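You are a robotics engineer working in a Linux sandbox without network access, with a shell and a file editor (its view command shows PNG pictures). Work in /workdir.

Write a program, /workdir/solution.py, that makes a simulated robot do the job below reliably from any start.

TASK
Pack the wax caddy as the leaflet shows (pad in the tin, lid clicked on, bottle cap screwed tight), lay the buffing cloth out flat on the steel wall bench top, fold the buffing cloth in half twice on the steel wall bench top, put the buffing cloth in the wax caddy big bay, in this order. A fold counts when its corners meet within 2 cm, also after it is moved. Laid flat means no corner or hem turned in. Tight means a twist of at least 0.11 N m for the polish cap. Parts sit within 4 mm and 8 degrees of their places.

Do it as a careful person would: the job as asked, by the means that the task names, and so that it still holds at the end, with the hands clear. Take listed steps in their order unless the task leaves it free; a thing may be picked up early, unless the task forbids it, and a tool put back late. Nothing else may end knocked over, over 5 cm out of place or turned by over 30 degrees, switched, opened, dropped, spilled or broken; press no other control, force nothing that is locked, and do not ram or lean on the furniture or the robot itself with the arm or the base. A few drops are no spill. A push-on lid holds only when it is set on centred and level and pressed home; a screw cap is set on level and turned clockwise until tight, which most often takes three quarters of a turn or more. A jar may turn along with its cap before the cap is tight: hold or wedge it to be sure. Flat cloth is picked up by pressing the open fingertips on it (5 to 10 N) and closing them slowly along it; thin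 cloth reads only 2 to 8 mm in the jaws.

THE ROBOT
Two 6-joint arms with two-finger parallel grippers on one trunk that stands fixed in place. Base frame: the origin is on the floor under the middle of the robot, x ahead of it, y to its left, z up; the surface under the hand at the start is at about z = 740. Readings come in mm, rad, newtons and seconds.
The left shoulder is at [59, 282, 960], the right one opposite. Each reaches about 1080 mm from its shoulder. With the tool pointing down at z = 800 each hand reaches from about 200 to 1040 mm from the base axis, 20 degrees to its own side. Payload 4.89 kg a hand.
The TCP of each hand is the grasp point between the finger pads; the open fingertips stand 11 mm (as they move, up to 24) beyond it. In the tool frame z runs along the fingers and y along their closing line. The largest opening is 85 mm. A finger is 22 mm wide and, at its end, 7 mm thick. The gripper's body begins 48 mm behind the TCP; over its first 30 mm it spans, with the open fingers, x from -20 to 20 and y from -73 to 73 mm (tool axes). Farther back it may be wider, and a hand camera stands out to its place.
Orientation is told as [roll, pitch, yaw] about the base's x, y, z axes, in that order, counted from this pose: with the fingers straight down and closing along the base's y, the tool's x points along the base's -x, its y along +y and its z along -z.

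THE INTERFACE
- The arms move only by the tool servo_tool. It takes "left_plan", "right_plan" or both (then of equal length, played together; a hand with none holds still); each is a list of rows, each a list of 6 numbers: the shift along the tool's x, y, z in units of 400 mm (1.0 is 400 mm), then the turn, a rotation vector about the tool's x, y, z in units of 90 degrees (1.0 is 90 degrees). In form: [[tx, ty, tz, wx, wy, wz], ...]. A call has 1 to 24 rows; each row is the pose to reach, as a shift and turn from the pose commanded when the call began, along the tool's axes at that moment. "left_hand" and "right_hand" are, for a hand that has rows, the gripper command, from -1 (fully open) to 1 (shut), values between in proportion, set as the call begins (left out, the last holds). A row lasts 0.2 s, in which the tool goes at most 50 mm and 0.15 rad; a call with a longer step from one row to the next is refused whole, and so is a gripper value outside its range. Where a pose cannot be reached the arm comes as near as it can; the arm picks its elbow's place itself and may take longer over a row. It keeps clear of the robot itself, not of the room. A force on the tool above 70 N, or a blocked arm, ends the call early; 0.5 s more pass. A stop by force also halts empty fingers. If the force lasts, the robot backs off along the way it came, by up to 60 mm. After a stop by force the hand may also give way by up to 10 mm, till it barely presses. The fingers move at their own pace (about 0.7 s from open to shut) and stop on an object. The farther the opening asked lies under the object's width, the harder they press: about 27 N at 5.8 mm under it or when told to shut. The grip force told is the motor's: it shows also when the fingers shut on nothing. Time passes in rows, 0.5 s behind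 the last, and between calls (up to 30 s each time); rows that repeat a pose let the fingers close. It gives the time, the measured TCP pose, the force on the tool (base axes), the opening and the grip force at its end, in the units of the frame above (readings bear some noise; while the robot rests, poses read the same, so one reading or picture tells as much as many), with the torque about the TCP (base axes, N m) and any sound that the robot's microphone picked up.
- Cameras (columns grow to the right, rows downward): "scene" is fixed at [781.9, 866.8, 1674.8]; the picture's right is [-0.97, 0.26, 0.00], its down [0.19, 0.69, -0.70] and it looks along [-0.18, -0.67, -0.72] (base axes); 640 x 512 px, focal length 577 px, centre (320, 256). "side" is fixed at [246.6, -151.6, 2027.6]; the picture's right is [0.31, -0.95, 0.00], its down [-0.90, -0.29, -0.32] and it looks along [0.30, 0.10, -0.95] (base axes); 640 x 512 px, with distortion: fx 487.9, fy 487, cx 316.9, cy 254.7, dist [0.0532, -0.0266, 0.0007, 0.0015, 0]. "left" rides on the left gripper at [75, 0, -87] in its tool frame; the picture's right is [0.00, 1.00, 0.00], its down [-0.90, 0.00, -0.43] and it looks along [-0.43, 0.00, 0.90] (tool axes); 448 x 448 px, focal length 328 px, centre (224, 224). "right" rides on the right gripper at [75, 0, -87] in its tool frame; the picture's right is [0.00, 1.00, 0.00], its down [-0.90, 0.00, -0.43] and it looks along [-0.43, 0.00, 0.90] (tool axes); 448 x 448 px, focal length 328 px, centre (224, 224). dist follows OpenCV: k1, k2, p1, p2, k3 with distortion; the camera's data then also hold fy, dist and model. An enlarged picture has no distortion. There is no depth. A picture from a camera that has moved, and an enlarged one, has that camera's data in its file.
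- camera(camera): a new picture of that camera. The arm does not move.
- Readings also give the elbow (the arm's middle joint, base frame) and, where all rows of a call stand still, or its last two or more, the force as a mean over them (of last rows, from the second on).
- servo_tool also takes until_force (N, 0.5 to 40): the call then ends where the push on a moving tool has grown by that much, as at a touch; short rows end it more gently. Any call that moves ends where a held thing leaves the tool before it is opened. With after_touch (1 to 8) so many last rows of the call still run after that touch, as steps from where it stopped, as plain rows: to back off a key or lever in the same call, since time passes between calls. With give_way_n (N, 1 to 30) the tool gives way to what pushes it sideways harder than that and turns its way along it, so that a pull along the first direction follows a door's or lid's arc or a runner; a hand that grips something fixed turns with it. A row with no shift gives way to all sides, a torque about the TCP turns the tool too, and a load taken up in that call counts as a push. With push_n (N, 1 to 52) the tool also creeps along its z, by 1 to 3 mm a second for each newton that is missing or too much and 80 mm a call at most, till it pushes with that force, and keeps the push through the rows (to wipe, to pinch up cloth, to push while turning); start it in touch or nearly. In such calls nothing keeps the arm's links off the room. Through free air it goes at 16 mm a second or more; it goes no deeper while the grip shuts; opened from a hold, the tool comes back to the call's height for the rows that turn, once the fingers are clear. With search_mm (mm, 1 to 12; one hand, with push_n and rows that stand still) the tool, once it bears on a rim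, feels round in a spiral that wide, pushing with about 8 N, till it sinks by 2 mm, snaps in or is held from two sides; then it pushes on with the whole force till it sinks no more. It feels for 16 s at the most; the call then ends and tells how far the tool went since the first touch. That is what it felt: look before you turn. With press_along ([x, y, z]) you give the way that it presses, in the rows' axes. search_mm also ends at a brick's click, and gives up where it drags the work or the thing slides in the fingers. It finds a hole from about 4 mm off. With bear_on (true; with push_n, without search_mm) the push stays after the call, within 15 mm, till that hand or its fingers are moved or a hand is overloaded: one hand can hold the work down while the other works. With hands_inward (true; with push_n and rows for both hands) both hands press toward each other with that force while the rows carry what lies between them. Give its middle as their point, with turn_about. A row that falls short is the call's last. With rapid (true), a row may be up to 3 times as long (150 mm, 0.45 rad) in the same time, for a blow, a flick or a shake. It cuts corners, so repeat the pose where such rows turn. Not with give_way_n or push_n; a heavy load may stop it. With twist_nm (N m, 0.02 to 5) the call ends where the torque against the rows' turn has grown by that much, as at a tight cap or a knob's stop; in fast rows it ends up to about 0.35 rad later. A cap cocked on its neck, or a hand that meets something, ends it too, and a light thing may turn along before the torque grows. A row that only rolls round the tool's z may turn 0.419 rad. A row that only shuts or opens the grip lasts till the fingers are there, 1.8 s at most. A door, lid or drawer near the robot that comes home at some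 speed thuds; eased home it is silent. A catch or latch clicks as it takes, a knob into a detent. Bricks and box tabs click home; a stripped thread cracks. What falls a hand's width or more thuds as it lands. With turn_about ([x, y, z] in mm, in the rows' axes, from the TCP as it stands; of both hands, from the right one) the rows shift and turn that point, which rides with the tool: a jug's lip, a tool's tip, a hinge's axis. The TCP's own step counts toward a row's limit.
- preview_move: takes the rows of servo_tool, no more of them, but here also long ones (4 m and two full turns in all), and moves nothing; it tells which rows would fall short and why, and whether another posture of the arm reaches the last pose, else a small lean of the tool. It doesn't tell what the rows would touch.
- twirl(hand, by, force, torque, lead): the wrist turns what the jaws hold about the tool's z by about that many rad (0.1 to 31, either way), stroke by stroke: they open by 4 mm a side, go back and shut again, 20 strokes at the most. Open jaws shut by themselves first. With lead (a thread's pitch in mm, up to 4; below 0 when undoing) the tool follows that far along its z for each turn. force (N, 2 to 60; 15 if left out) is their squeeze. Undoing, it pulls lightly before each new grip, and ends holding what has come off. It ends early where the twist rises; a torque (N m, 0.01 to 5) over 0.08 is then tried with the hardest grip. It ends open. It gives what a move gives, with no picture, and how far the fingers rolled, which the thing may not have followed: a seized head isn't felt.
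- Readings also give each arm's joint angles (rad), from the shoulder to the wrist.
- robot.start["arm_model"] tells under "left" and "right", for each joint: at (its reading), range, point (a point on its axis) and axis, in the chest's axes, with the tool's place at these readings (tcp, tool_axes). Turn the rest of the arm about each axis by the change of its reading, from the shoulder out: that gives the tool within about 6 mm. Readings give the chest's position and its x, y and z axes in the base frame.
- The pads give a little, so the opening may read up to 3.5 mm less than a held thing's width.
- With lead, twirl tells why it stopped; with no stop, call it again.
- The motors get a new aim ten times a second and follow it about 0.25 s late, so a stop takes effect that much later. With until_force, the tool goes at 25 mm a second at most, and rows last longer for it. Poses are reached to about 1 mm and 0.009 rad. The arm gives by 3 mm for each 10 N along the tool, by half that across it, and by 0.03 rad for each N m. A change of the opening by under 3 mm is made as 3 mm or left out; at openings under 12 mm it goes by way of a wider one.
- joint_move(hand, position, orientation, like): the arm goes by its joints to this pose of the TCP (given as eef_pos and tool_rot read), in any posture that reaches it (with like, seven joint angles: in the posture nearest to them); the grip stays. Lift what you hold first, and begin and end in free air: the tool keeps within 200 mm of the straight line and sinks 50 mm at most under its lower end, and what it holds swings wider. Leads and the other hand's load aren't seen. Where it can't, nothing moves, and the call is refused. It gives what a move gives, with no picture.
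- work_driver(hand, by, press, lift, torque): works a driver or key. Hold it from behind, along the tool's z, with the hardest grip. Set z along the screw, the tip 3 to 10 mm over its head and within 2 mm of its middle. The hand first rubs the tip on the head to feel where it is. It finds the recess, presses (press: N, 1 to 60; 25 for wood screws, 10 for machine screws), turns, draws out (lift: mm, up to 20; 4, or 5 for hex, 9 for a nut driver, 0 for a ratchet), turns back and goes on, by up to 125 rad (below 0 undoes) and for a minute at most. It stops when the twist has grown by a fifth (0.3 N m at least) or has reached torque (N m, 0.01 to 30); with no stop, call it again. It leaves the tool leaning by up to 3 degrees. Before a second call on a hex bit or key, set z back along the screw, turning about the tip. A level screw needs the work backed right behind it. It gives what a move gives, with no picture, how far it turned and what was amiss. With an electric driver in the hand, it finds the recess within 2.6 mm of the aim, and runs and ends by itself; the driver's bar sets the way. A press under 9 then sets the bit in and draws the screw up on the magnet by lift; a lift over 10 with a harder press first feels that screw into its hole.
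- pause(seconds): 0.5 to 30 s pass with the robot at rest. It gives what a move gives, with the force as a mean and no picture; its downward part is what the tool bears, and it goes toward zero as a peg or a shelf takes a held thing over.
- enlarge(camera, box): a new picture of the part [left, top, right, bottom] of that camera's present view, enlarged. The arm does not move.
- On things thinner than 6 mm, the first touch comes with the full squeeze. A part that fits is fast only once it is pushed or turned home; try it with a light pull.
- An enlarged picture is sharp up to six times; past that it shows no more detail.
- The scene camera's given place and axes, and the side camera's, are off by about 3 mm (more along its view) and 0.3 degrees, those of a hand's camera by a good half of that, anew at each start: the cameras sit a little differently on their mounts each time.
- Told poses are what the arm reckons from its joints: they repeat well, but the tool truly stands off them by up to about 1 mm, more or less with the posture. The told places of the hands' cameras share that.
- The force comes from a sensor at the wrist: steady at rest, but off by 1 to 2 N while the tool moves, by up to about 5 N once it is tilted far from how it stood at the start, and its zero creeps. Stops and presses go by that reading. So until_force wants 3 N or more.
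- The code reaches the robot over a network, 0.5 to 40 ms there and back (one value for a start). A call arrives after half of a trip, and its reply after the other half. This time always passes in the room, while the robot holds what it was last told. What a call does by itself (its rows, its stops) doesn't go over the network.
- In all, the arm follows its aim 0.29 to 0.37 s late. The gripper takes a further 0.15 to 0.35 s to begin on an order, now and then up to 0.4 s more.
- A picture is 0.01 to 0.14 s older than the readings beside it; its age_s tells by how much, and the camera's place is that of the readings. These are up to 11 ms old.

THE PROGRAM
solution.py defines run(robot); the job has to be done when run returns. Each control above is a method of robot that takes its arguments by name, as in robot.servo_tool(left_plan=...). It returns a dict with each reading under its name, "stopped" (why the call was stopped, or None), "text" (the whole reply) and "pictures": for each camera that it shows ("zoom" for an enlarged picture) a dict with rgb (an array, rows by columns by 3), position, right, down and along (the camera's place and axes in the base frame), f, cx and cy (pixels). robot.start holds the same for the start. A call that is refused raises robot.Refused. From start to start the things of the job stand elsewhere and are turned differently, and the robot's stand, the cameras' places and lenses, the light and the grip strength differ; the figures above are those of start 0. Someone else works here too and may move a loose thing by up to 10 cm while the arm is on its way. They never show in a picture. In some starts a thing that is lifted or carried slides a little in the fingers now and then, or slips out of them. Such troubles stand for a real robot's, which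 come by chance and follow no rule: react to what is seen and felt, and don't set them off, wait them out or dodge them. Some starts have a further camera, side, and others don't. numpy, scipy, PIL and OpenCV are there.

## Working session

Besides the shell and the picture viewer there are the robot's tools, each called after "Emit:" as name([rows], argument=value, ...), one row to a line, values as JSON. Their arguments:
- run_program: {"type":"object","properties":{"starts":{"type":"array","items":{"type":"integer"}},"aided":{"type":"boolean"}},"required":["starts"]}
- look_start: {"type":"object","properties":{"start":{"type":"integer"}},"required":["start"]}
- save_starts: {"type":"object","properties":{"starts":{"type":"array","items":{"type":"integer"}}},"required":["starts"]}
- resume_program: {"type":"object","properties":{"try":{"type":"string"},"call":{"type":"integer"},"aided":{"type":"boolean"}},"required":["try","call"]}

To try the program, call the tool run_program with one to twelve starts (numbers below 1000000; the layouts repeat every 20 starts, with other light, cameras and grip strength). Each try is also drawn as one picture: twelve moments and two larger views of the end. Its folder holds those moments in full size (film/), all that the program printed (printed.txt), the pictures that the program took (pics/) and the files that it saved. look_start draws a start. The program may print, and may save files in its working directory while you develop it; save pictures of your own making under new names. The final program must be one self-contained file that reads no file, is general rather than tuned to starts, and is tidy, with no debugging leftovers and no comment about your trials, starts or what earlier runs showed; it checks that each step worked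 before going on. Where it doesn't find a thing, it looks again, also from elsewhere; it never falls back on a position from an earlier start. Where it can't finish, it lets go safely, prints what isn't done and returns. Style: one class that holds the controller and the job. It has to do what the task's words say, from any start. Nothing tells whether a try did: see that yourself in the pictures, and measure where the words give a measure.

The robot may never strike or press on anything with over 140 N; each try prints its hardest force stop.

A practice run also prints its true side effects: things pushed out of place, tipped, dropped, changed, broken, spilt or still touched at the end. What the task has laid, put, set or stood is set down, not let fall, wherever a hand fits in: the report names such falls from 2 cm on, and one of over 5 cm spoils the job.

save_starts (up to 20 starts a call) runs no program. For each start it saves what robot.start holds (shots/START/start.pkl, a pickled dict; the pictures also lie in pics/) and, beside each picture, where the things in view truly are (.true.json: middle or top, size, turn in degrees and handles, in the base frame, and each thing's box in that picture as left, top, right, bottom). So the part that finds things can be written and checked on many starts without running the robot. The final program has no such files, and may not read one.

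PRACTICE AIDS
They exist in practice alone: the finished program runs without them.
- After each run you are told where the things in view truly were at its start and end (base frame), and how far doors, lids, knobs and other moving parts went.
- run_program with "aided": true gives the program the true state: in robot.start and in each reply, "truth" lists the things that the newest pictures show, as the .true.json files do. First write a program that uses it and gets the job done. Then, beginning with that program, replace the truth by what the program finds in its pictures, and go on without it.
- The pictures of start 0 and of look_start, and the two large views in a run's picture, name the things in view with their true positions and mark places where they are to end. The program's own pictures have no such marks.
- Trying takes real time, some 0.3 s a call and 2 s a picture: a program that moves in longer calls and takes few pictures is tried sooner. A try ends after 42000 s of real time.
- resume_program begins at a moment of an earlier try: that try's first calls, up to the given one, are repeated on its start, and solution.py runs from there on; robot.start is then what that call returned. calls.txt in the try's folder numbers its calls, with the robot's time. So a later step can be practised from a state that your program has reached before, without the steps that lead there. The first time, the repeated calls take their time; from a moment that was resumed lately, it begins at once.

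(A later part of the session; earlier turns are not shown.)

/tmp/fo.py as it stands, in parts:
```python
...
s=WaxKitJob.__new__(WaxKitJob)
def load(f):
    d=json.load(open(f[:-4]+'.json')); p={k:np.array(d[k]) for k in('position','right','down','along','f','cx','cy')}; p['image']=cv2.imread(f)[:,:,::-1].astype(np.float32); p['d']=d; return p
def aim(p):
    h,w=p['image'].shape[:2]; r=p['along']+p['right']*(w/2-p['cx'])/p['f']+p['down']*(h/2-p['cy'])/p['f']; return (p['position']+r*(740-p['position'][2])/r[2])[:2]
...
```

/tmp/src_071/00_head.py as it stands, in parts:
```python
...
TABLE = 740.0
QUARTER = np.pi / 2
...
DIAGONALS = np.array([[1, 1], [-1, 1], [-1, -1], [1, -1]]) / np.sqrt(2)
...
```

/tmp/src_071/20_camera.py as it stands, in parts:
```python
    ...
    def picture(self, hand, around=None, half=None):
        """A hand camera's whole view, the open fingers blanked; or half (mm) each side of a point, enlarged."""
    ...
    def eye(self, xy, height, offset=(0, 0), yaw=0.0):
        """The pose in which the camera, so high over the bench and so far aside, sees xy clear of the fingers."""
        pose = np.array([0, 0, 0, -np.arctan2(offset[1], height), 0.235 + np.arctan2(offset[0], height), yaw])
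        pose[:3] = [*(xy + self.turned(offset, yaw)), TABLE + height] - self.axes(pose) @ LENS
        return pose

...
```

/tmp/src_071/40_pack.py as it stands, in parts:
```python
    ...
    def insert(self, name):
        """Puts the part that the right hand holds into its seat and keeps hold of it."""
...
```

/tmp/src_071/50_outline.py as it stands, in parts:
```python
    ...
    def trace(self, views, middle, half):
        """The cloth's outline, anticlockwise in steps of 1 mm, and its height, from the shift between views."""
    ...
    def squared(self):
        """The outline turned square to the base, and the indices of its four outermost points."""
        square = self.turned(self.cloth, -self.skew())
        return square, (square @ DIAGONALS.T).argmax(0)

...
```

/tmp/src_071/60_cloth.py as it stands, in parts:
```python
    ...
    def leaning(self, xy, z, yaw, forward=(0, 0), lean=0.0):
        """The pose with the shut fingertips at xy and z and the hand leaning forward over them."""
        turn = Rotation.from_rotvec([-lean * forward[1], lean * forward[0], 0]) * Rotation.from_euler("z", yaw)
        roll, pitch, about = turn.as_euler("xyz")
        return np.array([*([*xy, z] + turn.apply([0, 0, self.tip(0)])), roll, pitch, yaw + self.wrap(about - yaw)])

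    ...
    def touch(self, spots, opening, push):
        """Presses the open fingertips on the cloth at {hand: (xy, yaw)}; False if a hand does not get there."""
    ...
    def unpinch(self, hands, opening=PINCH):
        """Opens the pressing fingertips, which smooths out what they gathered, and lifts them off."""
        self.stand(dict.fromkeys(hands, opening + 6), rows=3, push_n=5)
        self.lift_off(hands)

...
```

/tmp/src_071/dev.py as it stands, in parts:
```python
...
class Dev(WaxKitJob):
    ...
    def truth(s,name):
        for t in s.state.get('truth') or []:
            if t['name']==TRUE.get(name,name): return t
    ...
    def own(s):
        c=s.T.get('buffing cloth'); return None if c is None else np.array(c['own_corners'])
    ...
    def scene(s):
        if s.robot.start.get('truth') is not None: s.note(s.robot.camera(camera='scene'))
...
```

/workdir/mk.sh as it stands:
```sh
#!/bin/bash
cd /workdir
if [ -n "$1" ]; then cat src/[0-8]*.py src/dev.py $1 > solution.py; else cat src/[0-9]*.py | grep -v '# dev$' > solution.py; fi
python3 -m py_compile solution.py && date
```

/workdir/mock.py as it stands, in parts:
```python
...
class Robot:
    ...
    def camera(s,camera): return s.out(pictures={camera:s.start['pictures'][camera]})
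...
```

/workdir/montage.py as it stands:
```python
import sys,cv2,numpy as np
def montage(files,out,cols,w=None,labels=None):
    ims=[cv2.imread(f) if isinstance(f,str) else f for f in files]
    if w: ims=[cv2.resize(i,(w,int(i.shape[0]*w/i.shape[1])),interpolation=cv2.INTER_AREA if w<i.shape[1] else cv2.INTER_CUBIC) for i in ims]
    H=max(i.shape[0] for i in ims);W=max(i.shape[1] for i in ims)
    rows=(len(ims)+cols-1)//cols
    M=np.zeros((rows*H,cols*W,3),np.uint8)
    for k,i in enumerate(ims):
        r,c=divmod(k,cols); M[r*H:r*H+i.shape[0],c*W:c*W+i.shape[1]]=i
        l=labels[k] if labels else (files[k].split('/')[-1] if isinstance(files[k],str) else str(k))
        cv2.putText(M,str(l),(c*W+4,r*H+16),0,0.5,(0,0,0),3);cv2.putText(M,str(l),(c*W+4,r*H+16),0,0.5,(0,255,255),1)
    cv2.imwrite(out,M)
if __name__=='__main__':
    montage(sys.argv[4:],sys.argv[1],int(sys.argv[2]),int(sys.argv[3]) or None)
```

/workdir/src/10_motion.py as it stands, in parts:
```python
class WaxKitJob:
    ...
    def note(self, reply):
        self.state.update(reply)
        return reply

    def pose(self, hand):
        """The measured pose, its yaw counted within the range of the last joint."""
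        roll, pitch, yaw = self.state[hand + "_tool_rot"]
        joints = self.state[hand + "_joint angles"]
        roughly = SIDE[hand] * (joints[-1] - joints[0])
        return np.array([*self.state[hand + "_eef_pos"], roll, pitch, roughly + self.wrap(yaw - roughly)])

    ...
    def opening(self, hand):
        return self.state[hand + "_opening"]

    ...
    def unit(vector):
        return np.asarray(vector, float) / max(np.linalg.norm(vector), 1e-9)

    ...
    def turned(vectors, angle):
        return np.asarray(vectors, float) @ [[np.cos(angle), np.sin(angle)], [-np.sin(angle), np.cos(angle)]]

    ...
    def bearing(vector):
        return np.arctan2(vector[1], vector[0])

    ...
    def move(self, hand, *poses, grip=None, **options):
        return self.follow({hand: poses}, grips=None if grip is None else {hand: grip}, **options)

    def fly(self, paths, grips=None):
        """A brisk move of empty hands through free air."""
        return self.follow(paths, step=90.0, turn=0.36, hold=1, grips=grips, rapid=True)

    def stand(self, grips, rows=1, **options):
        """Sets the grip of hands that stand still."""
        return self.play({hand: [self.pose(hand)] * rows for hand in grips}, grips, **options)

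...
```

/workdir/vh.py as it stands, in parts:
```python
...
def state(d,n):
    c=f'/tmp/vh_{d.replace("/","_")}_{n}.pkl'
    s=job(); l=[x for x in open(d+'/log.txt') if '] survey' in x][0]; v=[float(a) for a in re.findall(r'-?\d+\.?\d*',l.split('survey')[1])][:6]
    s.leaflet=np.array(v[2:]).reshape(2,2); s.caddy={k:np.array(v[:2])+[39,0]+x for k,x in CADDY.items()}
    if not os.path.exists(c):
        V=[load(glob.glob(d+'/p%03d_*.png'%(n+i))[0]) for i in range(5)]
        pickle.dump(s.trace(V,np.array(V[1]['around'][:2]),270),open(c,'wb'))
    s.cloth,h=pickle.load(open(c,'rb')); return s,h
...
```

View /workdir/m1.png

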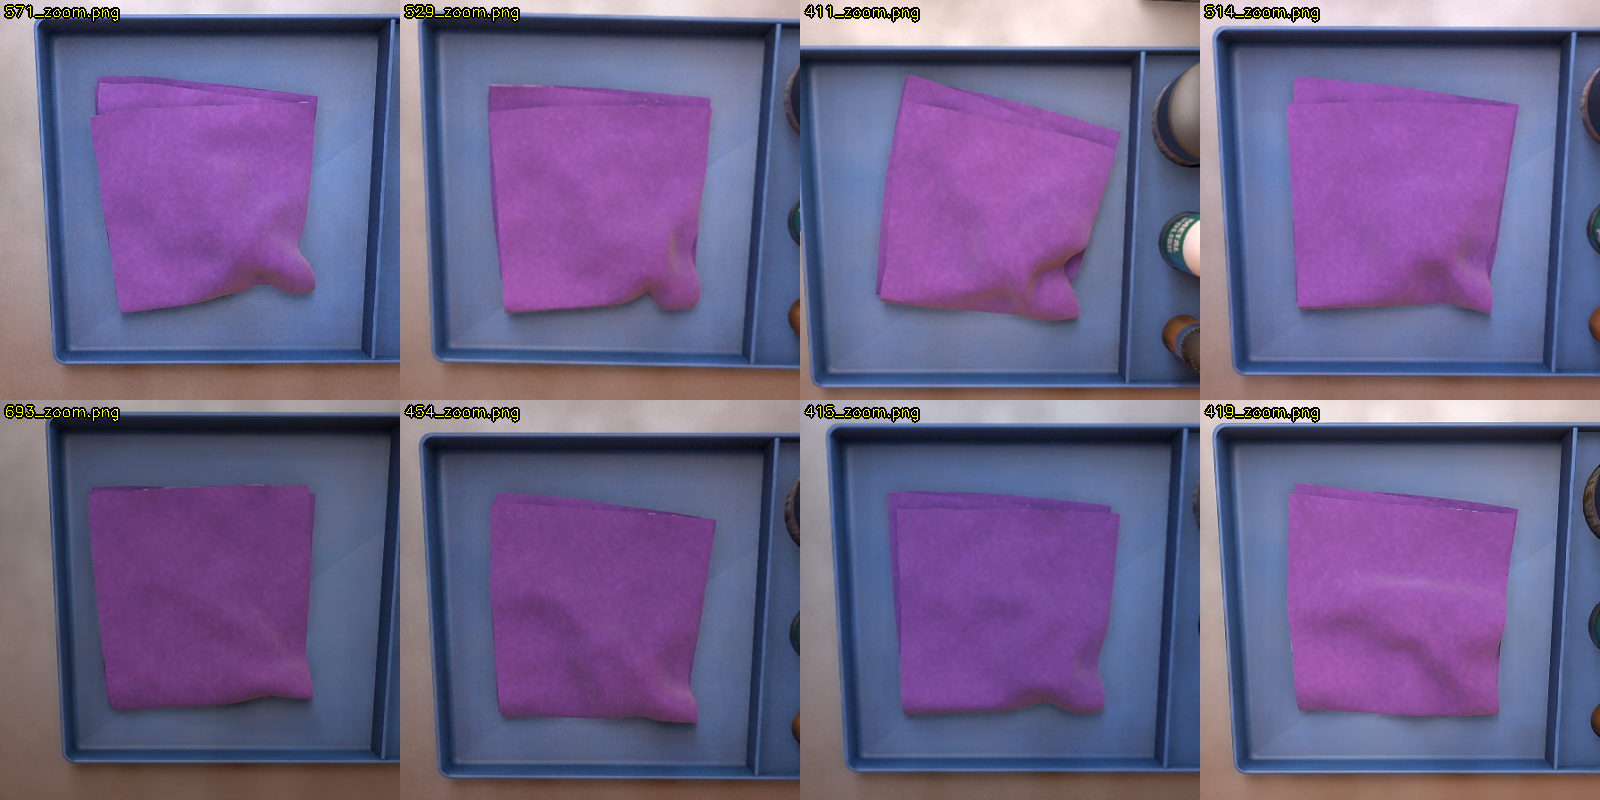

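```bash
cd /workdir; cat src/10_motion.py | sed -n 30,260p
```

```text
        return np.array([*self.state[hand + "_eef_pos"], roll, pitch, roughly + self.wrap(yaw - roughly)])

    def fingertips(self, hand):
        pose = self.pose(hand)
        return pose[:3] + self.tip(0) * self.axes(pose)[:, 2]

    def force(self, hand):
        return np.array(self.state[hand + "_contact_force"])

    def opening(self, hand):
        return self.state[hand + "_opening"]

    # ------------------------------------------------------------------ geometry

    @staticmethod
    def wrap(angle, period=2 * np.pi):
        return (angle + period / 2) % period - period / 2

    @staticmethod
    def unit(vector):
        return np.asarray(vector, float) / max(np.linalg.norm(vector), 1e-9)

    @staticmethod
    def turned(vectors, angle):
        return np.asarray(vectors, float) @ [[np.cos(angle), np.sin(angle)], [-np.sin(angle), np.cos(angle)]]

    @staticmethod
    def bearing(vector):
        return np.arctan2(vector[1], vector[0])

    @staticmethod
    def axes(pose):
        return Rotation.from_euler("xyz", pose[3:]).as_matrix() @ DOWN

    @staticmethod
    def at(xy, z, yaw):
        return np.array([xy[0], xy[1], z, 0.0, 0.0, yaw])

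    @staticmethod
    def tip(opening):
        """How far the fingertips stand beyond the TCP at this opening."""
        return 24.3 - 57.15 + np.sqrt(57.15 ** 2 - (opening / 2 - 6) ** 2)

    @staticmethod
    def heading(hand, xy):
        """The yaw at which the last joint is in the middle of its range when the hand is at xy."""
        ray = np.asarray(xy[:2]) - ARM_BASE[hand]
        return np.arctan2(ray[1], ray[0]) + SIDE[hand] * np.arcsin(min(1.0, 134 / np.linalg.norm(ray)))

    @staticmethod
    def stretch(hand, xy):
        return np.linalg.norm(np.asarray(xy[:2]) - ARM_BASE[hand])

    def span(self, hand, pose):
        """How far the end of the forearm is from the shoulder in this pose; the straight arm spans 817 mm."""
        fingers = self.axes(pose)[:, 2]
        wrist = pose[:3] - 242 * fingers
        across = np.array([*self.turned([0, 1], self.heading(hand, wrist)), 0])
        arm = wrist - 100 * self.unit(np.cross(fingers, across)) - [*ARM_BASE[hand], SHOULDER]
        return np.linalg.norm(arm - (arm @ across) * across)

    def reachable(self, hand, pose):
        """The pose, drawn toward the arm's base if it lies too far out, and ahead if it folds the arm too tight."""
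        pose = np.array(pose, float)
        while self.span(hand, pose) > 800:
            pose[:2] += 3 * self.unit(ARM_BASE[hand] - pose[:2])
        while self.span(hand, pose) < 155:
            pose[0] += 2
        return pose

    def arrived(self, poses, within):
        return all(np.linalg.norm((self.pose(hand) - pose)[:3]) < within for hand, pose in poses.items())

    # -------------------------------------------------------------------- motion

    def play(self, tracks, grips=None, slips=3, **options):
        """Runs equally long lists of poses, one for each hand that moves; goes on after so many slips from a hand."""
        for hand, width in (grips or {}).items():
            options[hand + "_hand"] = float(np.clip(1 - width / 42.5, -1, 1))
        done, total = 0, len(next(iter(tracks.values())))
        while True:
            starts = {hand: self.pose(hand) for hand in tracks}
            count = min(24, total - done)
            while count > 1 and any(abs(t[done + count - 1][5] - starts[h][5]) > 3.0 for h, t in tracks.items()):
                count -= 1
            for hand, track in tracks.items():
                back = self.axes(starts[hand]).T
                options[hand + "_plan"] = [
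                    [*map(float, back @ (pose[:3] - starts[hand][:3]) / 400),
                     *map(float, Rotation.from_matrix(back @ self.axes(pose)).as_rotvec() / QUARTER)]
                    for pose in track[done:done + count]]
            reply = self.note(self.robot.servo_tool(**options))
            if slips and "left the tool" in (reply["stopped"] or ""):
                self.say("slip stop")  # dev
                slips -= 1
                misses = [np.array(track[done:done + count]) - self.pose(hand) for hand, track in tracks.items()]
                done += int(np.linalg.norm(np.array(misses)[..., :3], axis=2).sum(0).argmin())
            elif done + count == total or reply["stopped"]:
                return reply
            else:
                done += count
            tracks = self.bridged(tracks, done, options.get("rapid", False))
            total = len(next(iter(tracks.values())))

    def bridged(self, tracks, done, rapid):
        """The tracks with rows added where a hand lags too far behind its next row."""
        rows = self.between({h: self.pose(h) for h in tracks}, {h: t[done] for h, t in tracks.items()},
                            140 if rapid else 48, 0.42 if rapid else 0.14)
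        return {hand: track[:done] + rows[hand] + track[done + 1:] for hand, track in tracks.items()}

    @staticmethod
    def between(starts, ends, step, turn):
        count = max(max(np.linalg.norm((ends[h] - starts[h])[:3]) / step,
                        np.linalg.norm((ends[h] - starts[h])[3:]) / turn) for h in starts)
        count = max(1, int(np.ceil(count)))
        return {h: list(np.linspace(starts[h], ends[h], count + 1)[1:]) for h in starts}

    def follow(self, paths, step=45.0, turn=0.14, hold=0, grips=None, **options):
        """Moves one or both hands through their waypoints in straight lines."""
        tracks = {hand: [] for hand in paths}
        last = {hand: self.pose(hand) for hand in paths}
        for index in range(max(map(len, paths.values()))):
            ends = {hand: self.reachable(hand, path[min(index, len(path) - 1)]) for hand, path in paths.items()}
            for hand, rows in self.between(last, ends, step, turn).items():
                tracks[hand] += rows
            last = ends
        return self.play({h: t + [t[-1]] * hold for h, t in tracks.items()}, grips, **options)

    def move(self, hand, *poses, grip=None, **options):
        return self.follow({hand: poses}, grips=None if grip is None else {hand: grip}, **options)

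    def fly(self, paths, grips=None):
        """A brisk move of empty hands through free air."""
        return self.follow(paths, step=90.0, turn=0.36, hold=1, grips=grips, rapid=True)

    def stand(self, grips, rows=1, **options):
        """Sets the grip of hands that stand still."""
        return self.play({hand: [self.pose(hand)] * rows for hand in grips}, grips, **options)

    def raised(self, hand, z):
        pose = self.pose(hand)
        pose[2] = max(pose[2], z)
        return pose

    def detour(self, hand, goal, z):
        """Waypoints up to height z, round the leaflet and on to the goal."""
        start = self.raised(hand, z)
        over = np.array([*goal[:2], max(z, goal[2]), *goal[3:]])
        way = [start, over, goal]
        if self.leaflet is not None and abs(start[1] - goal[1]) > 30:
            front, (right, left) = self.leaflet[:, 0].min() - 75, self.leaflet[:, 1]
            if min(start[1], goal[1]) < left + 100 and max(start[1], goal[1]) > right - 100:
                way[1:1] = [np.array([min(pose[0], front), *pose[1:]]) for pose in (start, over)]
        kept = [self.pose(hand)]
        for pose in way[:-1]:
            if min(np.abs(pose - other).max() for other in (kept[-1], goal)) > 3:
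                kept.append(pose)
        return kept[1:] + [goal]

    def travel(self, hand, goal, grip=None):
        """Takes an empty hand over everything that stands on the bench."""
        self.fly({hand: self.detour(hand, goal, 890)}, None if grip is None else {hand: grip})

    def park(self, hand):
        """Takes a hand out of the other one's way; if it does not get there, it first straightens up."""
        goal = self.at(PARKED[hand], 1040, 0.0)
        for attempt in range(3):
            if self.arrived({hand: goal}, 20):
                return
            if attempt:
                x, y, z, *_, yaw = self.raised(hand, 890)
                self.move(hand, self.at((max(x, 420), y), z, yaw), step=25)
            self.move(hand, *self.detour(hand, goal, 890), step=55, turn=0.3, hold=1, rapid=True)
```

```bash
cd /workdir && for t in 071_start198 071_start197 070_start176 070_start182 071_start194; do echo $t $(grep enlarge runs/$t/calls.txt | tail -6 | awk '{print $1}' | tr '\n' ' '); done
```

```text
071_start198 490 498 502 513 516 520
071_start197 450 458 462 473 476 480
070_start176 336 344 348 359 362 366
070_start182 436 444 448 459 462 466
071_start194 357 365 369 380 383 387
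```

```bash
cd /workdir && cat > /tmp/mid.py <<'E'
import sys; sys.path.insert(0,'/tmp')
from fo import *
out={}
for t in sys.argv[1:]:
    Z=sorted(glob.glob(f'runs/{t}/pics/*zoom.png'),key=lambda f:int(f.split('/')[-1].split('_')[0]))[-5:-3]; M=[]
    for f in Z:
        p=load(f); s.cloth=s.trace([p],aim(p),140)[0]; sq,tp=s.squared(); h=(sq[tp]+sq[np.roll(tp,-1)])/2
        M.append(s.cloth[np.linalg.norm(sq-h[:,None],axis=2).argmin(1)])
    out[int(t.split('start')[1])]=np.mean(M,0).round(1).tolist()
print(out)
E
M=$(python3 /tmp/mid.py 071_start198 071_start197 070_start176 070_start182 071_start194 071_start188); echo $M
cat > exps/stow0.py <<E
MID=$M
BAY={198:(591,-329),197:(593,-380),176:(592,-327),182:(691,-326),194:(586,-382),188:(589,-280)}
E
cat >> exps/stow0.py <<'E'
def variant():
    L=open('/workdir/variants.txt').read().strip().split('\n'); open('/workdir/variants.txt','w').write('\n'.join(L[1:])+'\n'); return eval('dict(%s)'%L[0]),L[0]
class St(Dev):
    depth=23; gap=56; twist=0; push=7; top=800; steps=0; pics=0; aside=0; speed=25; order=None; m='A'
    def rel(s,tag,diag=None):
        s.scene()
        if not s.truth('buffing cloth'): s.note(s.robot.camera(camera='right'))
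        c=s.T['buffing cloth']; O=s.own()
        if s.order is None: s.order=np.arange(4)
        d=O.mean(0)[:2]-np.array(c['centre'][:2]) if diag is None else diag
        R=s.turned((O-O.mean(0))[:,:2],QUARTER/2-s.bearing(d))
        print('%-8s sp %4.1f o%.1f g%.0f'%(tag,np.linalg.norm(O-O[:,None],axis=2).max(),s.opening('right'),s.state['right_grip_force']),np.c_[R,O[:,2]-740].round().astype(int).tolist(),'' if s.truth('buffing cloth') else 'stale')
        if s.pics: s.picture('left',list(c['centre']),130)
    def grab(s,start,yaw):
        s.touch({'right':(start,yaw)},s.gap,s.push)
        if s.steps: s.rel('touch')
        s.stand({'right':0},rows=2,push_n=s.push)
        if s.steps: s.rel('shut')
        s.move('right',s.pose('right')+[0,0,15,0,0,0],step=20,hold=2); s.rel('trial')
    def stow(s,middles,heel):
        centre = middles.mean(0)
        heel = min(middles + np.roll(middles, 1, 0) - centre, key=lambda xy: np.linalg.norm(xy - heel))
        ahead, forward = s.unit(heel - centre), DIAGONALS[3]; depth=s.depth
        start, end = heel - depth * ahead + s.turned([0,s.aside],s.bearing(-ahead)), s.caddy["bay"] + (98 - depth) * forward
        s.grab(start,s.bearing(-ahead)+s.twist)
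        turns = [start, end - np.clip((end - start) @ forward, 0, 330) * forward, end]
        tail, way = centre, [s.leaning(start, TABLE + 20, s.bearing(-ahead)+s.twist)]
        for first, second in zip(turns, turns[1:]):
            for xy in np.linspace(first, second, int(np.linalg.norm(second - first) / 20) + 2)[1:]:
                tail = xy + 70 * s.unit(tail - xy)
                z = np.interp(np.linalg.norm(xy - end), (0, 60, 260, 330), (760, s.top, s.top, 760))
                way.append(s.leaning(xy, z, s.bearing(tail - xy)+s.twist))
        way.append(s.leaning(end, 750, way[-1][5]))
        if s.steps:
            for part in np.array_split(np.array(way),s.steps):
                s.move('right',*part,step=s.speed); s.rel('d%.0f'%np.linalg.norm(part[-1][:2]-end))
        else: s.move('right',*way,step=s.speed); s.rel('in bay')
        s.unpinch(['right'],s.gap); s.rel('let go')
def run(robot):
    import traceback,os,re
    k=int(re.findall(r'start(\d+)',os.getcwd())[-1]); s=St(robot); V,txt=variant(); print('VAR',txt); s.__dict__.update(V)
    try:
        s.caddy={'bay':np.array(BAY[k],float)}; m=np.array(MID[k])
        if s.pics: s.fly({'left':[s.eye(s.caddy['bay']+(-80,170),260,(120,380))]})
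        s.rel('start'); s.stow(m,m.mean(0)-100)
        s.move('right',s.eye(s.caddy['bay'],410,yaw=-QUARTER),step=60,turn=.3,rapid=True); s.picture('right',[*s.caddy['bay'],744],140)
    except Exception as e: print('FAILED',repr(e),traceback.format_exc()[-600:])
    print([l for l in open('log.txt') if 'SHORT' in l or 'STOP' in l])
E
sed -n '/def eye/,/^    def [a-z]*(self/p' src/20_camera.py; ./mk.sh exps/stow0.py; echo "steps=7,pics=1" > variants.txt
```

```text
{198: [[538.2, 122.3], [466.2, 41.1], [546.0, -29.7], [614.2, 48.9]], 197: [[531.2, 120.6], [458.5, 42.5], [537.4, -29.4], [607.5, 48.7]], 176: [[497.3, 137.5], [415.4, 65.5], [489.0, -13.3], [567.4, 59.8]], 182: [[570.2, 124.2], [495.1, 46.4], [572.6, -27.2], [645.6, 49.7]], 194: [[471.1, 98.4], [399.0, 17.4], [479.5, -52.5], [549.2, 26.9]], 188: [[511.1, 176.4], [438.6, 101.6], [513.7, 27.1], [589.3, 102.7]]}
    def eye(self, xy, height, offset=(0, 0), yaw=0.0):
        """The pose in which the camera, so high over the bench and so far aside, sees xy clear of the fingers."""
        pose = np.array([0, 0, 0, -np.arctan2(offset[1], height), 0.235 + np.arctan2(offset[0], height), yaw])
        pose[:3] = [*(xy + self.turned(offset, yaw)), TABLE + height] - self.axes(pose) @ LENS
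        return pose

    def vantage(self, hand, xy, height, offset=(0, 0)):
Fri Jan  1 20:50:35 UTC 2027
```

Emit:
resume_program(try="071_start198", call=502, aided=true)

```text
start 198: the program ran to its end; ended at 798 s after 42 calls; force stops 0; side effects: none; picture: runs/072_start198/film.png
truly, at the start (base frame, mm): paste wax tin middle [320.0, 237.0, 759.0], turned 85.0 degrees; polish bottle middle [487.0, 449.0, 784.0], turned -90.0 degrees; detail brush middle [359.0, 311.0, 778.0], turned 103.0 degrees; applicator pad middle [695.0, 40.0, 748.0], turned -94.0 degrees; wax tin lid middle [352.0, -2.0, 752.0], turned -88.0 degrees; polish cap middle [461.0, -25.0, 748.0], turned 28.0 degrees; buffing cloth middle [647.0, 357.0, 755.0], its own corners [[679.0, 415.0, 741.0], [747.0, 368.0, 759.0], [571.0, 273.0, 741.0], [628.0, 433.0, 748.0]], 31% lying open; steel wall bench top top [580.0, 5.0, 740.0], turned -90.0 degrees; wax caddy big bay top [591.0, -330.0, 744.0], turned -90.0 degrees; wax caddy middle [630.0, -330.0, 755.0], turned -90.0 degrees; leaflet middle [860.0, 94.0, 873.0], turned -86.0 degrees
truly, at the end (base frame, mm): paste wax tin middle [739.0, -260.0, 763.0], turned -141.0 degrees; polish bottle middle [740.0, -339.0, 788.0], turned -103.0 degrees; detail brush middle [739.0, -404.0, 782.0], turned 102.0 degrees; applicator pad middle [739.0, -259.0, 786.0], turned -20.0 degrees; wax tin lid middle [739.0, -260.0, 786.0], turned -27.0 degrees; polish cap middle [740.0, -339.0, 831.0], turned 70.0 degrees; buffing cloth middle [589.0, -324.0, 751.0], its own corners [[523.0, -249.0, 749.0], [520.0, -251.0, 747.0], [521.0, -244.0, 746.0], [519.0, -269.0, 759.0]], 25% lying open; steel wall bench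 top top [580.0, 5.0, 740.0], turned -90.0 degrees; wax caddy big bay top [591.0, -329.0, 744.0], turned -90.0 degrees; leaflet middle [860.0, 94.0, 873.0], turned -86.0 degrees; wax caddy middle [630.0, -329.0, 755.0], turned -90.0 degrees
VAR steps=7,pics=1
start    sp 17.8 o85.1 g0 [[6, 1, 2], [-2, 0, 3], [4, -3, 1], [-8, 2, 13]] 
touch    sp 18.7 o57.0 g2 [[6, 0, 2], [-2, 0, 3], [4, -3, 1], [-9, 3, 13]] 
shut     sp 23.2 o3.8 g33 [[6, 1, 3], [0, 0, 2], [8, -3, 1], [-13, 2, 10]] 
trial    sp 23.2 o3.8 g33 [[5, 1, 3], [-1, 0, 2], [8, -3, 1], [-13, 2, 10]] 
d366     sp 24.0 o3.8 g33 [[5, 0, 3], [1, 1, 2], [8, -3, 1], [-13, 3, 10]] 
d335     sp 23.8 o3.8 g32 [[5, 1, 3], [0, 1, 2], [8, -3, 1], [-13, 2, 10]] 
d272     sp 22.7 o3.8 g32 [[5, 0, 3], [0, 0, 2], [8, -3, 1], [-13, 3, 7]] 
d194     sp 23.1 o3.8 g33 [[5, 0, 2], [0, 0, 2], [8, -3, 1], [-13, 3, 8]] 
d116     sp 24.9 o3.8 g33 [[3, -2, 3], [1, 1, 2], [9, -2, 1], [-12, 2, 14]] 
d39      sp 22.9 o3.8 g33 [[4, -2, 9], [1, 1, 8], [8, -1, 8], [-14, 2, 13]] 
d0       sp 28.3 o3.8 g33 [[4, -2, 8], [2, 1, 7], [10, 0, 5], [-16, 1, 16]] 
let go   sp 28.2 o62.4 g0 [[4, -2, 9], [2, 1, 7], [9, 0, 6], [-16, 1, 19]] 
[]
```

```bash
cd /workdir; python3 montage.py m1.png 5 330 $(ls runs/072_start198/p0*.png)
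```

```text
(no output)
```

View /workdir/m1.png

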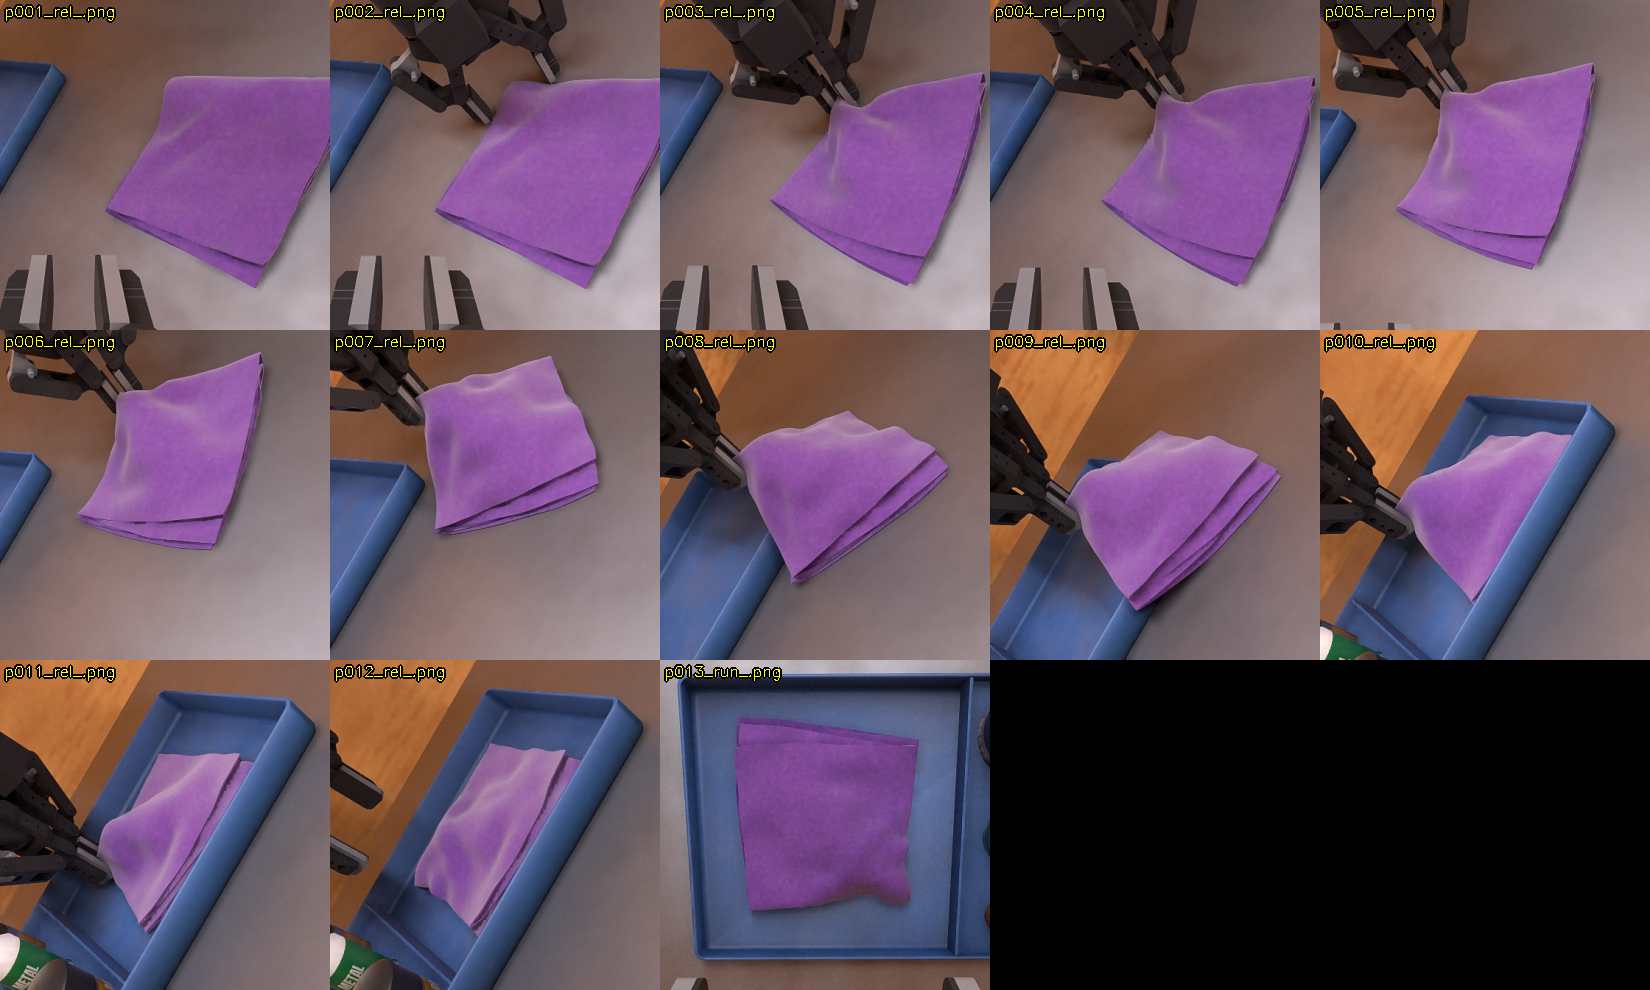

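```bash
cd /workdir; cat > variants.txt <<'E'
twist=-0.785,depth=21,aside=1.5,gap=44
twist=-0.4,depth=23,gap=56
aside=-9
depth=16,gap=44
E
```

```text
(no output)
```

Emit:
resume_program(try="071_start198", call=502, aided=true)

```text
start 198: the program ran to its end; ended at 789 s after 16 calls; force stops 0; side effects: none; picture: runs/073_start198/film.png
truly, at the start (base frame, mm): paste wax tin middle [320.0, 237.0, 759.0], turned 85.0 degrees; polish bottle middle [487.0, 449.0, 784.0], turned -90.0 degrees; detail brush middle [359.0, 311.0, 778.0], turned 103.0 degrees; applicator pad middle [695.0, 40.0, 748.0], turned -94.0 degrees; wax tin lid middle [352.0, -2.0, 752.0], turned -88.0 degrees; polish cap middle [461.0, -25.0, 748.0], turned 28.0 degrees; buffing cloth middle [647.0, 357.0, 755.0], its own corners [[679.0, 415.0, 741.0], [747.0, 368.0, 759.0], [571.0, 273.0, 741.0], [628.0, 433.0, 748.0]], 31% lying open; steel wall bench top top [580.0, 5.0, 740.0], turned -90.0 degrees; wax caddy big bay top [591.0, -330.0, 744.0], turned -90.0 degrees; wax caddy middle [630.0, -330.0, 755.0], turned -90.0 degrees; leaflet middle [860.0, 94.0, 873.0], turned -86.0 degrees
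truly, at the end (base frame, mm): paste wax tin middle [739.0, -260.0, 763.0], turned -141.0 degrees; polish bottle middle [740.0, -339.0, 788.0], turned -103.0 degrees; detail brush middle [739.0, -404.0, 782.0], turned 102.0 degrees; wax tin lid middle [739.0, -260.0, 786.0], turned -27.0 degrees; polish cap middle [740.0, -339.0, 831.0], turned 70.0 degrees; buffing cloth middle [599.0, -324.0, 749.0], its own corners [[546.0, -240.0, 753.0], [539.0, -243.0, 749.0], [541.0, -239.0, 748.0], [541.0, -258.0, 759.0]], 26% lying open; steel wall bench top top [580.0, 5.0, 740.0], turned -90.0 degrees; wax caddy big bay top [591.0, -329.0, 744.0], turned -90.0 degrees; wax caddy middle [630.0, -329.0, 755.0], turned -90.0 degrees; wing nut middle [510.0, 820.0, 750.0], turned -90.0 degrees
VAR twist=-0.785,depth=21,aside=1.5,gap=44
start    sp 17.8 o85.1 g0 [[6, 1, 2], [-2, 0, 3], [4, -3, 1], [-8, 2, 13]] 
trial    sp 19.4 o4.5 g32 [[7, 0, 2], [-1, 1, 2], [4, -3, 1], [-9, 2, 13]] 
in bay   sp 21.1 o4.5 g33 [[6, -4, 13], [1, 3, 9], [5, 1, 8], [-13, -1, 19]] 
let go   sp 22.0 o50.6 g0 [[6, -3, 13], [2, 3, 9], [6, 2, 8], [-13, -1, 19]] 
[]
```

Emit:
resume_program(try="071_start198", call=502, aided=true)

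```text
start 198: the program ran to its end; ended at 791 s after 16 calls; force stops 0; side effects: none; picture: runs/074_start198/film.png
truly, at the start (base frame, mm): paste wax tin middle [320.0, 237.0, 759.0], turned 85.0 degrees; polish bottle middle [487.0, 449.0, 784.0], turned -90.0 degrees; detail brush middle [359.0, 311.0, 778.0], turned 103.0 degrees; applicator pad middle [695.0, 40.0, 748.0], turned -94.0 degrees; wax tin lid middle [352.0, -2.0, 752.0], turned -88.0 degrees; polish cap middle [461.0, -25.0, 748.0], turned 28.0 degrees; buffing cloth middle [647.0, 357.0, 755.0], its own corners [[679.0, 415.0, 741.0], [747.0, 368.0, 759.0], [571.0, 273.0, 741.0], [628.0, 433.0, 748.0]], 31% lying open; steel wall bench top top [580.0, 5.0, 740.0], turned -90.0 degrees; wax caddy big bay top [591.0, -330.0, 744.0], turned -90.0 degrees; wax caddy middle [630.0, -330.0, 755.0], turned -90.0 degrees; leaflet middle [860.0, 94.0, 873.0], turned -86.0 degrees
truly, at the end (base frame, mm): paste wax tin middle [739.0, -260.0, 763.0], turned -141.0 degrees; polish bottle middle [740.0, -339.0, 788.0], turned -103.0 degrees; detail brush middle [739.0, -404.0, 782.0], turned 102.0 degrees; wax tin lid middle [739.0, -260.0, 786.0], turned -27.0 degrees; polish cap middle [740.0, -339.0, 831.0], turned 70.0 degrees; buffing cloth middle [595.0, -329.0, 749.0], its own corners [[524.0, -255.0, 748.0], [526.0, -258.0, 747.0], [529.0, -255.0, 746.0], [522.0, -275.0, 759.0]], 27% lying open; steel wall bench top top [580.0, 5.0, 740.0], turned -90.0 degrees; wax caddy big bay top [591.0, -329.0, 744.0], turned -90.0 degrees; wax caddy middle [630.0, -329.0, 755.0], turned -90.0 degrees; wing nut middle [510.0, 820.0, 750.0], turned -90.0 degrees
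VAR twist=-0.4,depth=23,gap=56
start    sp 17.8 o85.1 g0 [[6, 1, 2], [-2, 0, 3], [4, -3, 1], [-8, 2, 13]] 
trial    sp 19.4 o3.2 g31 [[6, 0, 2], [-2, 0, 2], [5, -3, 1], [-10, 2, 13]] 
in bay   sp 24.7 o2.9 g31 [[6, 1, 8], [2, -1, 7], [6, -4, 6], [-14, 4, 17]] 
let go   sp 24.9 o61.4 g0 [[6, 1, 8], [3, -1, 7], [6, -4, 6], [-14, 3, 19]] 
[]
```

Emit:
resume_program(try="071_start198", call=502, aided=true)

```text
start 198: the program ran to its end; ended at 791 s after 16 calls; force stops 0; side effects: none; picture: runs/075_start198/film.png
truly, at the start (base frame, mm): paste wax tin middle [320.0, 237.0, 759.0], turned 85.0 degrees; polish bottle middle [487.0, 449.0, 784.0], turned -90.0 degrees; detail brush middle [359.0, 311.0, 778.0], turned 103.0 degrees; applicator pad middle [695.0, 40.0, 748.0], turned -94.0 degrees; wax tin lid middle [352.0, -2.0, 752.0], turned -88.0 degrees; polish cap middle [461.0, -25.0, 748.0], turned 28.0 degrees; buffing cloth middle [647.0, 357.0, 755.0], its own corners [[679.0, 415.0, 741.0], [747.0, 368.0, 759.0], [571.0, 273.0, 741.0], [628.0, 433.0, 748.0]], 31% lying open; steel wall bench top top [580.0, 5.0, 740.0], turned -90.0 degrees; wax caddy big bay top [591.0, -330.0, 744.0], turned -90.0 degrees; wax caddy middle [630.0, -330.0, 755.0], turned -90.0 degrees; leaflet middle [860.0, 94.0, 873.0], turned -86.0 degrees
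truly, at the end (base frame, mm): paste wax tin middle [739.0, -260.0, 763.0], turned -141.0 degrees; polish bottle middle [740.0, -339.0, 788.0], turned -103.0 degrees; detail brush middle [739.0, -404.0, 782.0], turned 102.0 degrees; wax tin lid middle [739.0, -260.0, 786.0], turned -27.0 degrees; polish cap middle [740.0, -339.0, 831.0], turned 70.0 degrees; buffing cloth middle [613.0, -306.0, 750.0], its own corners [[559.0, -224.0, 758.0], [554.0, -225.0, 756.0], [557.0, -222.0, 758.0], [551.0, -246.0, 756.0]], 27% lying open; steel wall bench top top [580.0, 5.0, 740.0], turned -90.0 degrees; wax caddy big bay top [591.0, -329.0, 744.0], turned -90.0 degrees; wax caddy middle [630.0, -329.0, 755.0], turned -90.0 degrees; wing nut middle [510.0, 820.0, 750.0], turned -90.0 degrees
VAR aside=-9
start    sp 17.8 o85.1 g0 [[6, 1, 2], [-2, 0, 3], [4, -3, 1], [-8, 2, 13]] 
trial    sp 20.6 o2.9 g33 [[6, 0, 2], [-1, 1, 2], [7, -2, 1], [-11, 1, 11]] 
in bay   sp 24.2 o2.6 g33 [[7, -3, 22], [3, 2, 20], [7, 0, 21], [-17, 2, 17]] 
let go   sp 24.8 o62.4 g0 [[6, -3, 18], [4, 2, 16], [7, -1, 18], [-17, 2, 16]] 
[]
```

Emit:
resume_program(try="071_start198", call=502, aided=true)

```text
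start 198: the program ran to its end; ended at 791 s after 16 calls; force stops 0; side effects: none; picture: runs/076_start198/film.png
truly, at the start (base frame, mm): paste wax tin middle [320.0, 237.0, 759.0], turned 85.0 degrees; polish bottle middle [487.0, 449.0, 784.0], turned -90.0 degrees; detail brush middle [359.0, 311.0, 778.0], turned 103.0 degrees; applicator pad middle [695.0, 40.0, 748.0], turned -94.0 degrees; wax tin lid middle [352.0, -2.0, 752.0], turned -88.0 degrees; polish cap middle [461.0, -25.0, 748.0], turned 28.0 degrees; buffing cloth middle [647.0, 357.0, 755.0], its own corners [[679.0, 415.0, 741.0], [747.0, 368.0, 759.0], [571.0, 273.0, 741.0], [628.0, 433.0, 748.0]], 31% lying open; steel wall bench top top [580.0, 5.0, 740.0], turned -90.0 degrees; wax caddy big bay top [591.0, -330.0, 744.0], turned -90.0 degrees; wax caddy middle [630.0, -330.0, 755.0], turned -90.0 degrees; leaflet middle [860.0, 94.0, 873.0], turned -86.0 degrees
truly, at the end (base frame, mm): paste wax tin middle [739.0, -260.0, 763.0], turned -141.0 degrees; polish bottle middle [740.0, -339.0, 788.0], turned -103.0 degrees; detail brush middle [739.0, -404.0, 782.0], turned 102.0 degrees; wax tin lid middle [739.0, -260.0, 786.0], turned -27.0 degrees; polish cap middle [740.0, -339.0, 831.0], turned 70.0 degrees; buffing cloth middle [593.0, -317.0, 752.0], its own corners [[531.0, -238.0, 749.0], [531.0, -237.0, 747.0], [534.0, -229.0, 746.0], [525.0, -261.0, 755.0]], 25% lying open; steel wall bench top top [580.0, 5.0, 740.0], turned -90.0 degrees; wax caddy big bay top [591.0, -329.0, 744.0], turned -90.0 degrees; wax caddy middle [630.0, -329.0, 755.0], turned -90.0 degrees; wing nut middle [510.0, 820.0, 750.0], turned -90.0 degrees
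VAR depth=16,gap=44
start    sp 17.8 o85.1 g0 [[6, 1, 2], [-2, 0, 3], [4, -3, 1], [-8, 2, 13]] 
trial    sp 22.0 o4.5 g20 [[6, 1, 3], [-1, 0, 2], [7, -3, 1], [-12, 3, 11]] 
in bay   sp 35.4 o3.5 g33 [[4, -1, 8], [5, -1, 7], [13, -2, 5], [-21, 3, 14]] 
let go   sp 34.4 o49.9 g0 [[3, 0, 9], [4, 0, 7], [13, -3, 6], [-20, 3, 15]] 
[]
```

```bash
cd /workdir; cat > variants.txt <<'E'
twist=-0.785,depth=21,aside=1.5,gap=44,top=784
twist=-0.785,depth=21,aside=1.5,gap=44,top=825
twist=-0.785,depth=27,aside=5,gap=58
twist=-1.1,depth=24,aside=3,gap=48
E
```

```text
(no output)
```

Emit:
resume_program(try="071_start198", call=502, aided=true)

```text
start 198: the program ran to its end; ended at 789 s after 16 calls; force stops 0; side effects: none; picture: runs/077_start198/film.png
truly, at the start (base frame, mm): paste wax tin middle [320.0, 237.0, 759.0], turned 85.0 degrees; polish bottle middle [487.0, 449.0, 784.0], turned -90.0 degrees; detail brush middle [359.0, 311.0, 778.0], turned 103.0 degrees; applicator pad middle [695.0, 40.0, 748.0], turned -94.0 degrees; wax tin lid middle [352.0, -2.0, 752.0], turned -88.0 degrees; polish cap middle [461.0, -25.0, 748.0], turned 28.0 degrees; buffing cloth middle [647.0, 357.0, 755.0], its own corners [[679.0, 415.0, 741.0], [747.0, 368.0, 759.0], [571.0, 273.0, 741.0], [628.0, 433.0, 748.0]], 31% lying open; steel wall bench top top [580.0, 5.0, 740.0], turned -90.0 degrees; wax caddy big bay top [591.0, -330.0, 744.0], turned -90.0 degrees; wax caddy middle [630.0, -330.0, 755.0], turned -90.0 degrees; leaflet middle [860.0, 94.0, 873.0], turned -86.0 degrees
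truly, at the end (base frame, mm): paste wax tin middle [739.0, -260.0, 763.0], turned -141.0 degrees; polish bottle middle [740.0, -339.0, 788.0], turned -103.0 degrees; detail brush middle [739.0, -404.0, 782.0], turned 102.0 degrees; wax tin lid middle [739.0, -260.0, 786.0], turned -27.0 degrees; polish cap middle [740.0, -339.0, 831.0], turned 70.0 degrees; buffing cloth middle [599.0, -324.0, 749.0], its own corners [[543.0, -240.0, 753.0], [537.0, -245.0, 749.0], [538.0, -242.0, 747.0], [538.0, -259.0, 760.0]], 26% lying open; steel wall bench top top [580.0, 5.0, 740.0], turned -90.0 degrees; wax caddy big bay top [591.0, -329.0, 744.0], turned -90.0 degrees; wax caddy middle [630.0, -329.0, 755.0], turned -90.0 degrees; wing nut middle [510.0, 820.0, 750.0], turned -90.0 degrees
VAR twist=-0.785,depth=21,aside=1.5,gap=44,top=784
start    sp 17.8 o85.1 g0 [[6, 1, 2], [-2, 0, 3], [4, -3, 1], [-8, 2, 13]] 
trial    sp 19.4 o4.5 g33 [[7, 0, 2], [-1, 1, 2], [4, -3, 1], [-9, 2, 13]] 
in bay   sp 22.0 o3.8 g33 [[7, -3, 14], [2, 2, 8], [4, 1, 7], [-13, 0, 21]] 
let go   sp 21.4 o50.6 g0 [[7, -3, 13], [1, 2, 9], [4, 2, 7], [-13, -1, 20]] 
[]
```

Emit:
resume_program(try="071_start198", call=502, aided=true)

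```text
start 198: the program ran to its end; ended at 790 s after 16 calls; force stops 0; side effects: none; picture: runs/078_start198/film.png
truly, at the start (base frame, mm): paste wax tin middle [320.0, 237.0, 759.0], turned 85.0 degrees; polish bottle middle [487.0, 449.0, 784.0], turned -90.0 degrees; detail brush middle [359.0, 311.0, 778.0], turned 103.0 degrees; applicator pad middle [695.0, 40.0, 748.0], turned -94.0 degrees; wax tin lid middle [352.0, -2.0, 752.0], turned -88.0 degrees; polish cap middle [461.0, -25.0, 748.0], turned 28.0 degrees; buffing cloth middle [647.0, 357.0, 755.0], its own corners [[679.0, 415.0, 741.0], [747.0, 368.0, 759.0], [571.0, 273.0, 741.0], [628.0, 433.0, 748.0]], 31% lying open; steel wall bench top top [580.0, 5.0, 740.0], turned -90.0 degrees; wax caddy big bay top [591.0, -330.0, 744.0], turned -90.0 degrees; wax caddy middle [630.0, -330.0, 755.0], turned -90.0 degrees; leaflet middle [860.0, 94.0, 873.0], turned -86.0 degrees
truly, at the end (base frame, mm): paste wax tin middle [739.0, -260.0, 763.0], turned -141.0 degrees; polish bottle middle [740.0, -339.0, 788.0], turned -103.0 degrees; detail brush middle [739.0, -404.0, 782.0], turned 102.0 degrees; wax tin lid middle [739.0, -260.0, 786.0], turned -27.0 degrees; polish cap middle [740.0, -339.0, 831.0], turned 70.0 degrees; buffing cloth middle [602.0, -323.0, 750.0], its own corners [[552.0, -237.0, 753.0], [543.0, -241.0, 748.0], [546.0, -236.0, 748.0], [547.0, -254.0, 760.0]], 26% lying open; steel wall bench top top [580.0, 5.0, 740.0], turned -90.0 degrees; wax caddy big bay top [591.0, -329.0, 744.0], turned -90.0 degrees; wax caddy middle [630.0, -329.0, 755.0], turned -90.0 degrees; wing nut middle [510.0, 820.0, 750.0], turned -90.0 degrees
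VAR twist=-0.785,depth=21,aside=1.5,gap=44,top=825
start    sp 17.8 o85.1 g0 [[6, 1, 2], [-2, 0, 3], [4, -3, 1], [-8, 2, 13]] 
trial    sp 19.4 o4.5 g32 [[7, 0, 2], [-1, 1, 2], [4, -3, 1], [-9, 2, 13]] 
in bay   sp 22.5 o4.5 g33 [[5, -4, 12], [0, 5, 8], [7, 2, 8], [-12, -2, 20]] 
let go   sp 21.7 o50.6 g0 [[6, -4, 13], [0, 4, 8], [6, 2, 8], [-12, -2, 20]] 
[]
```

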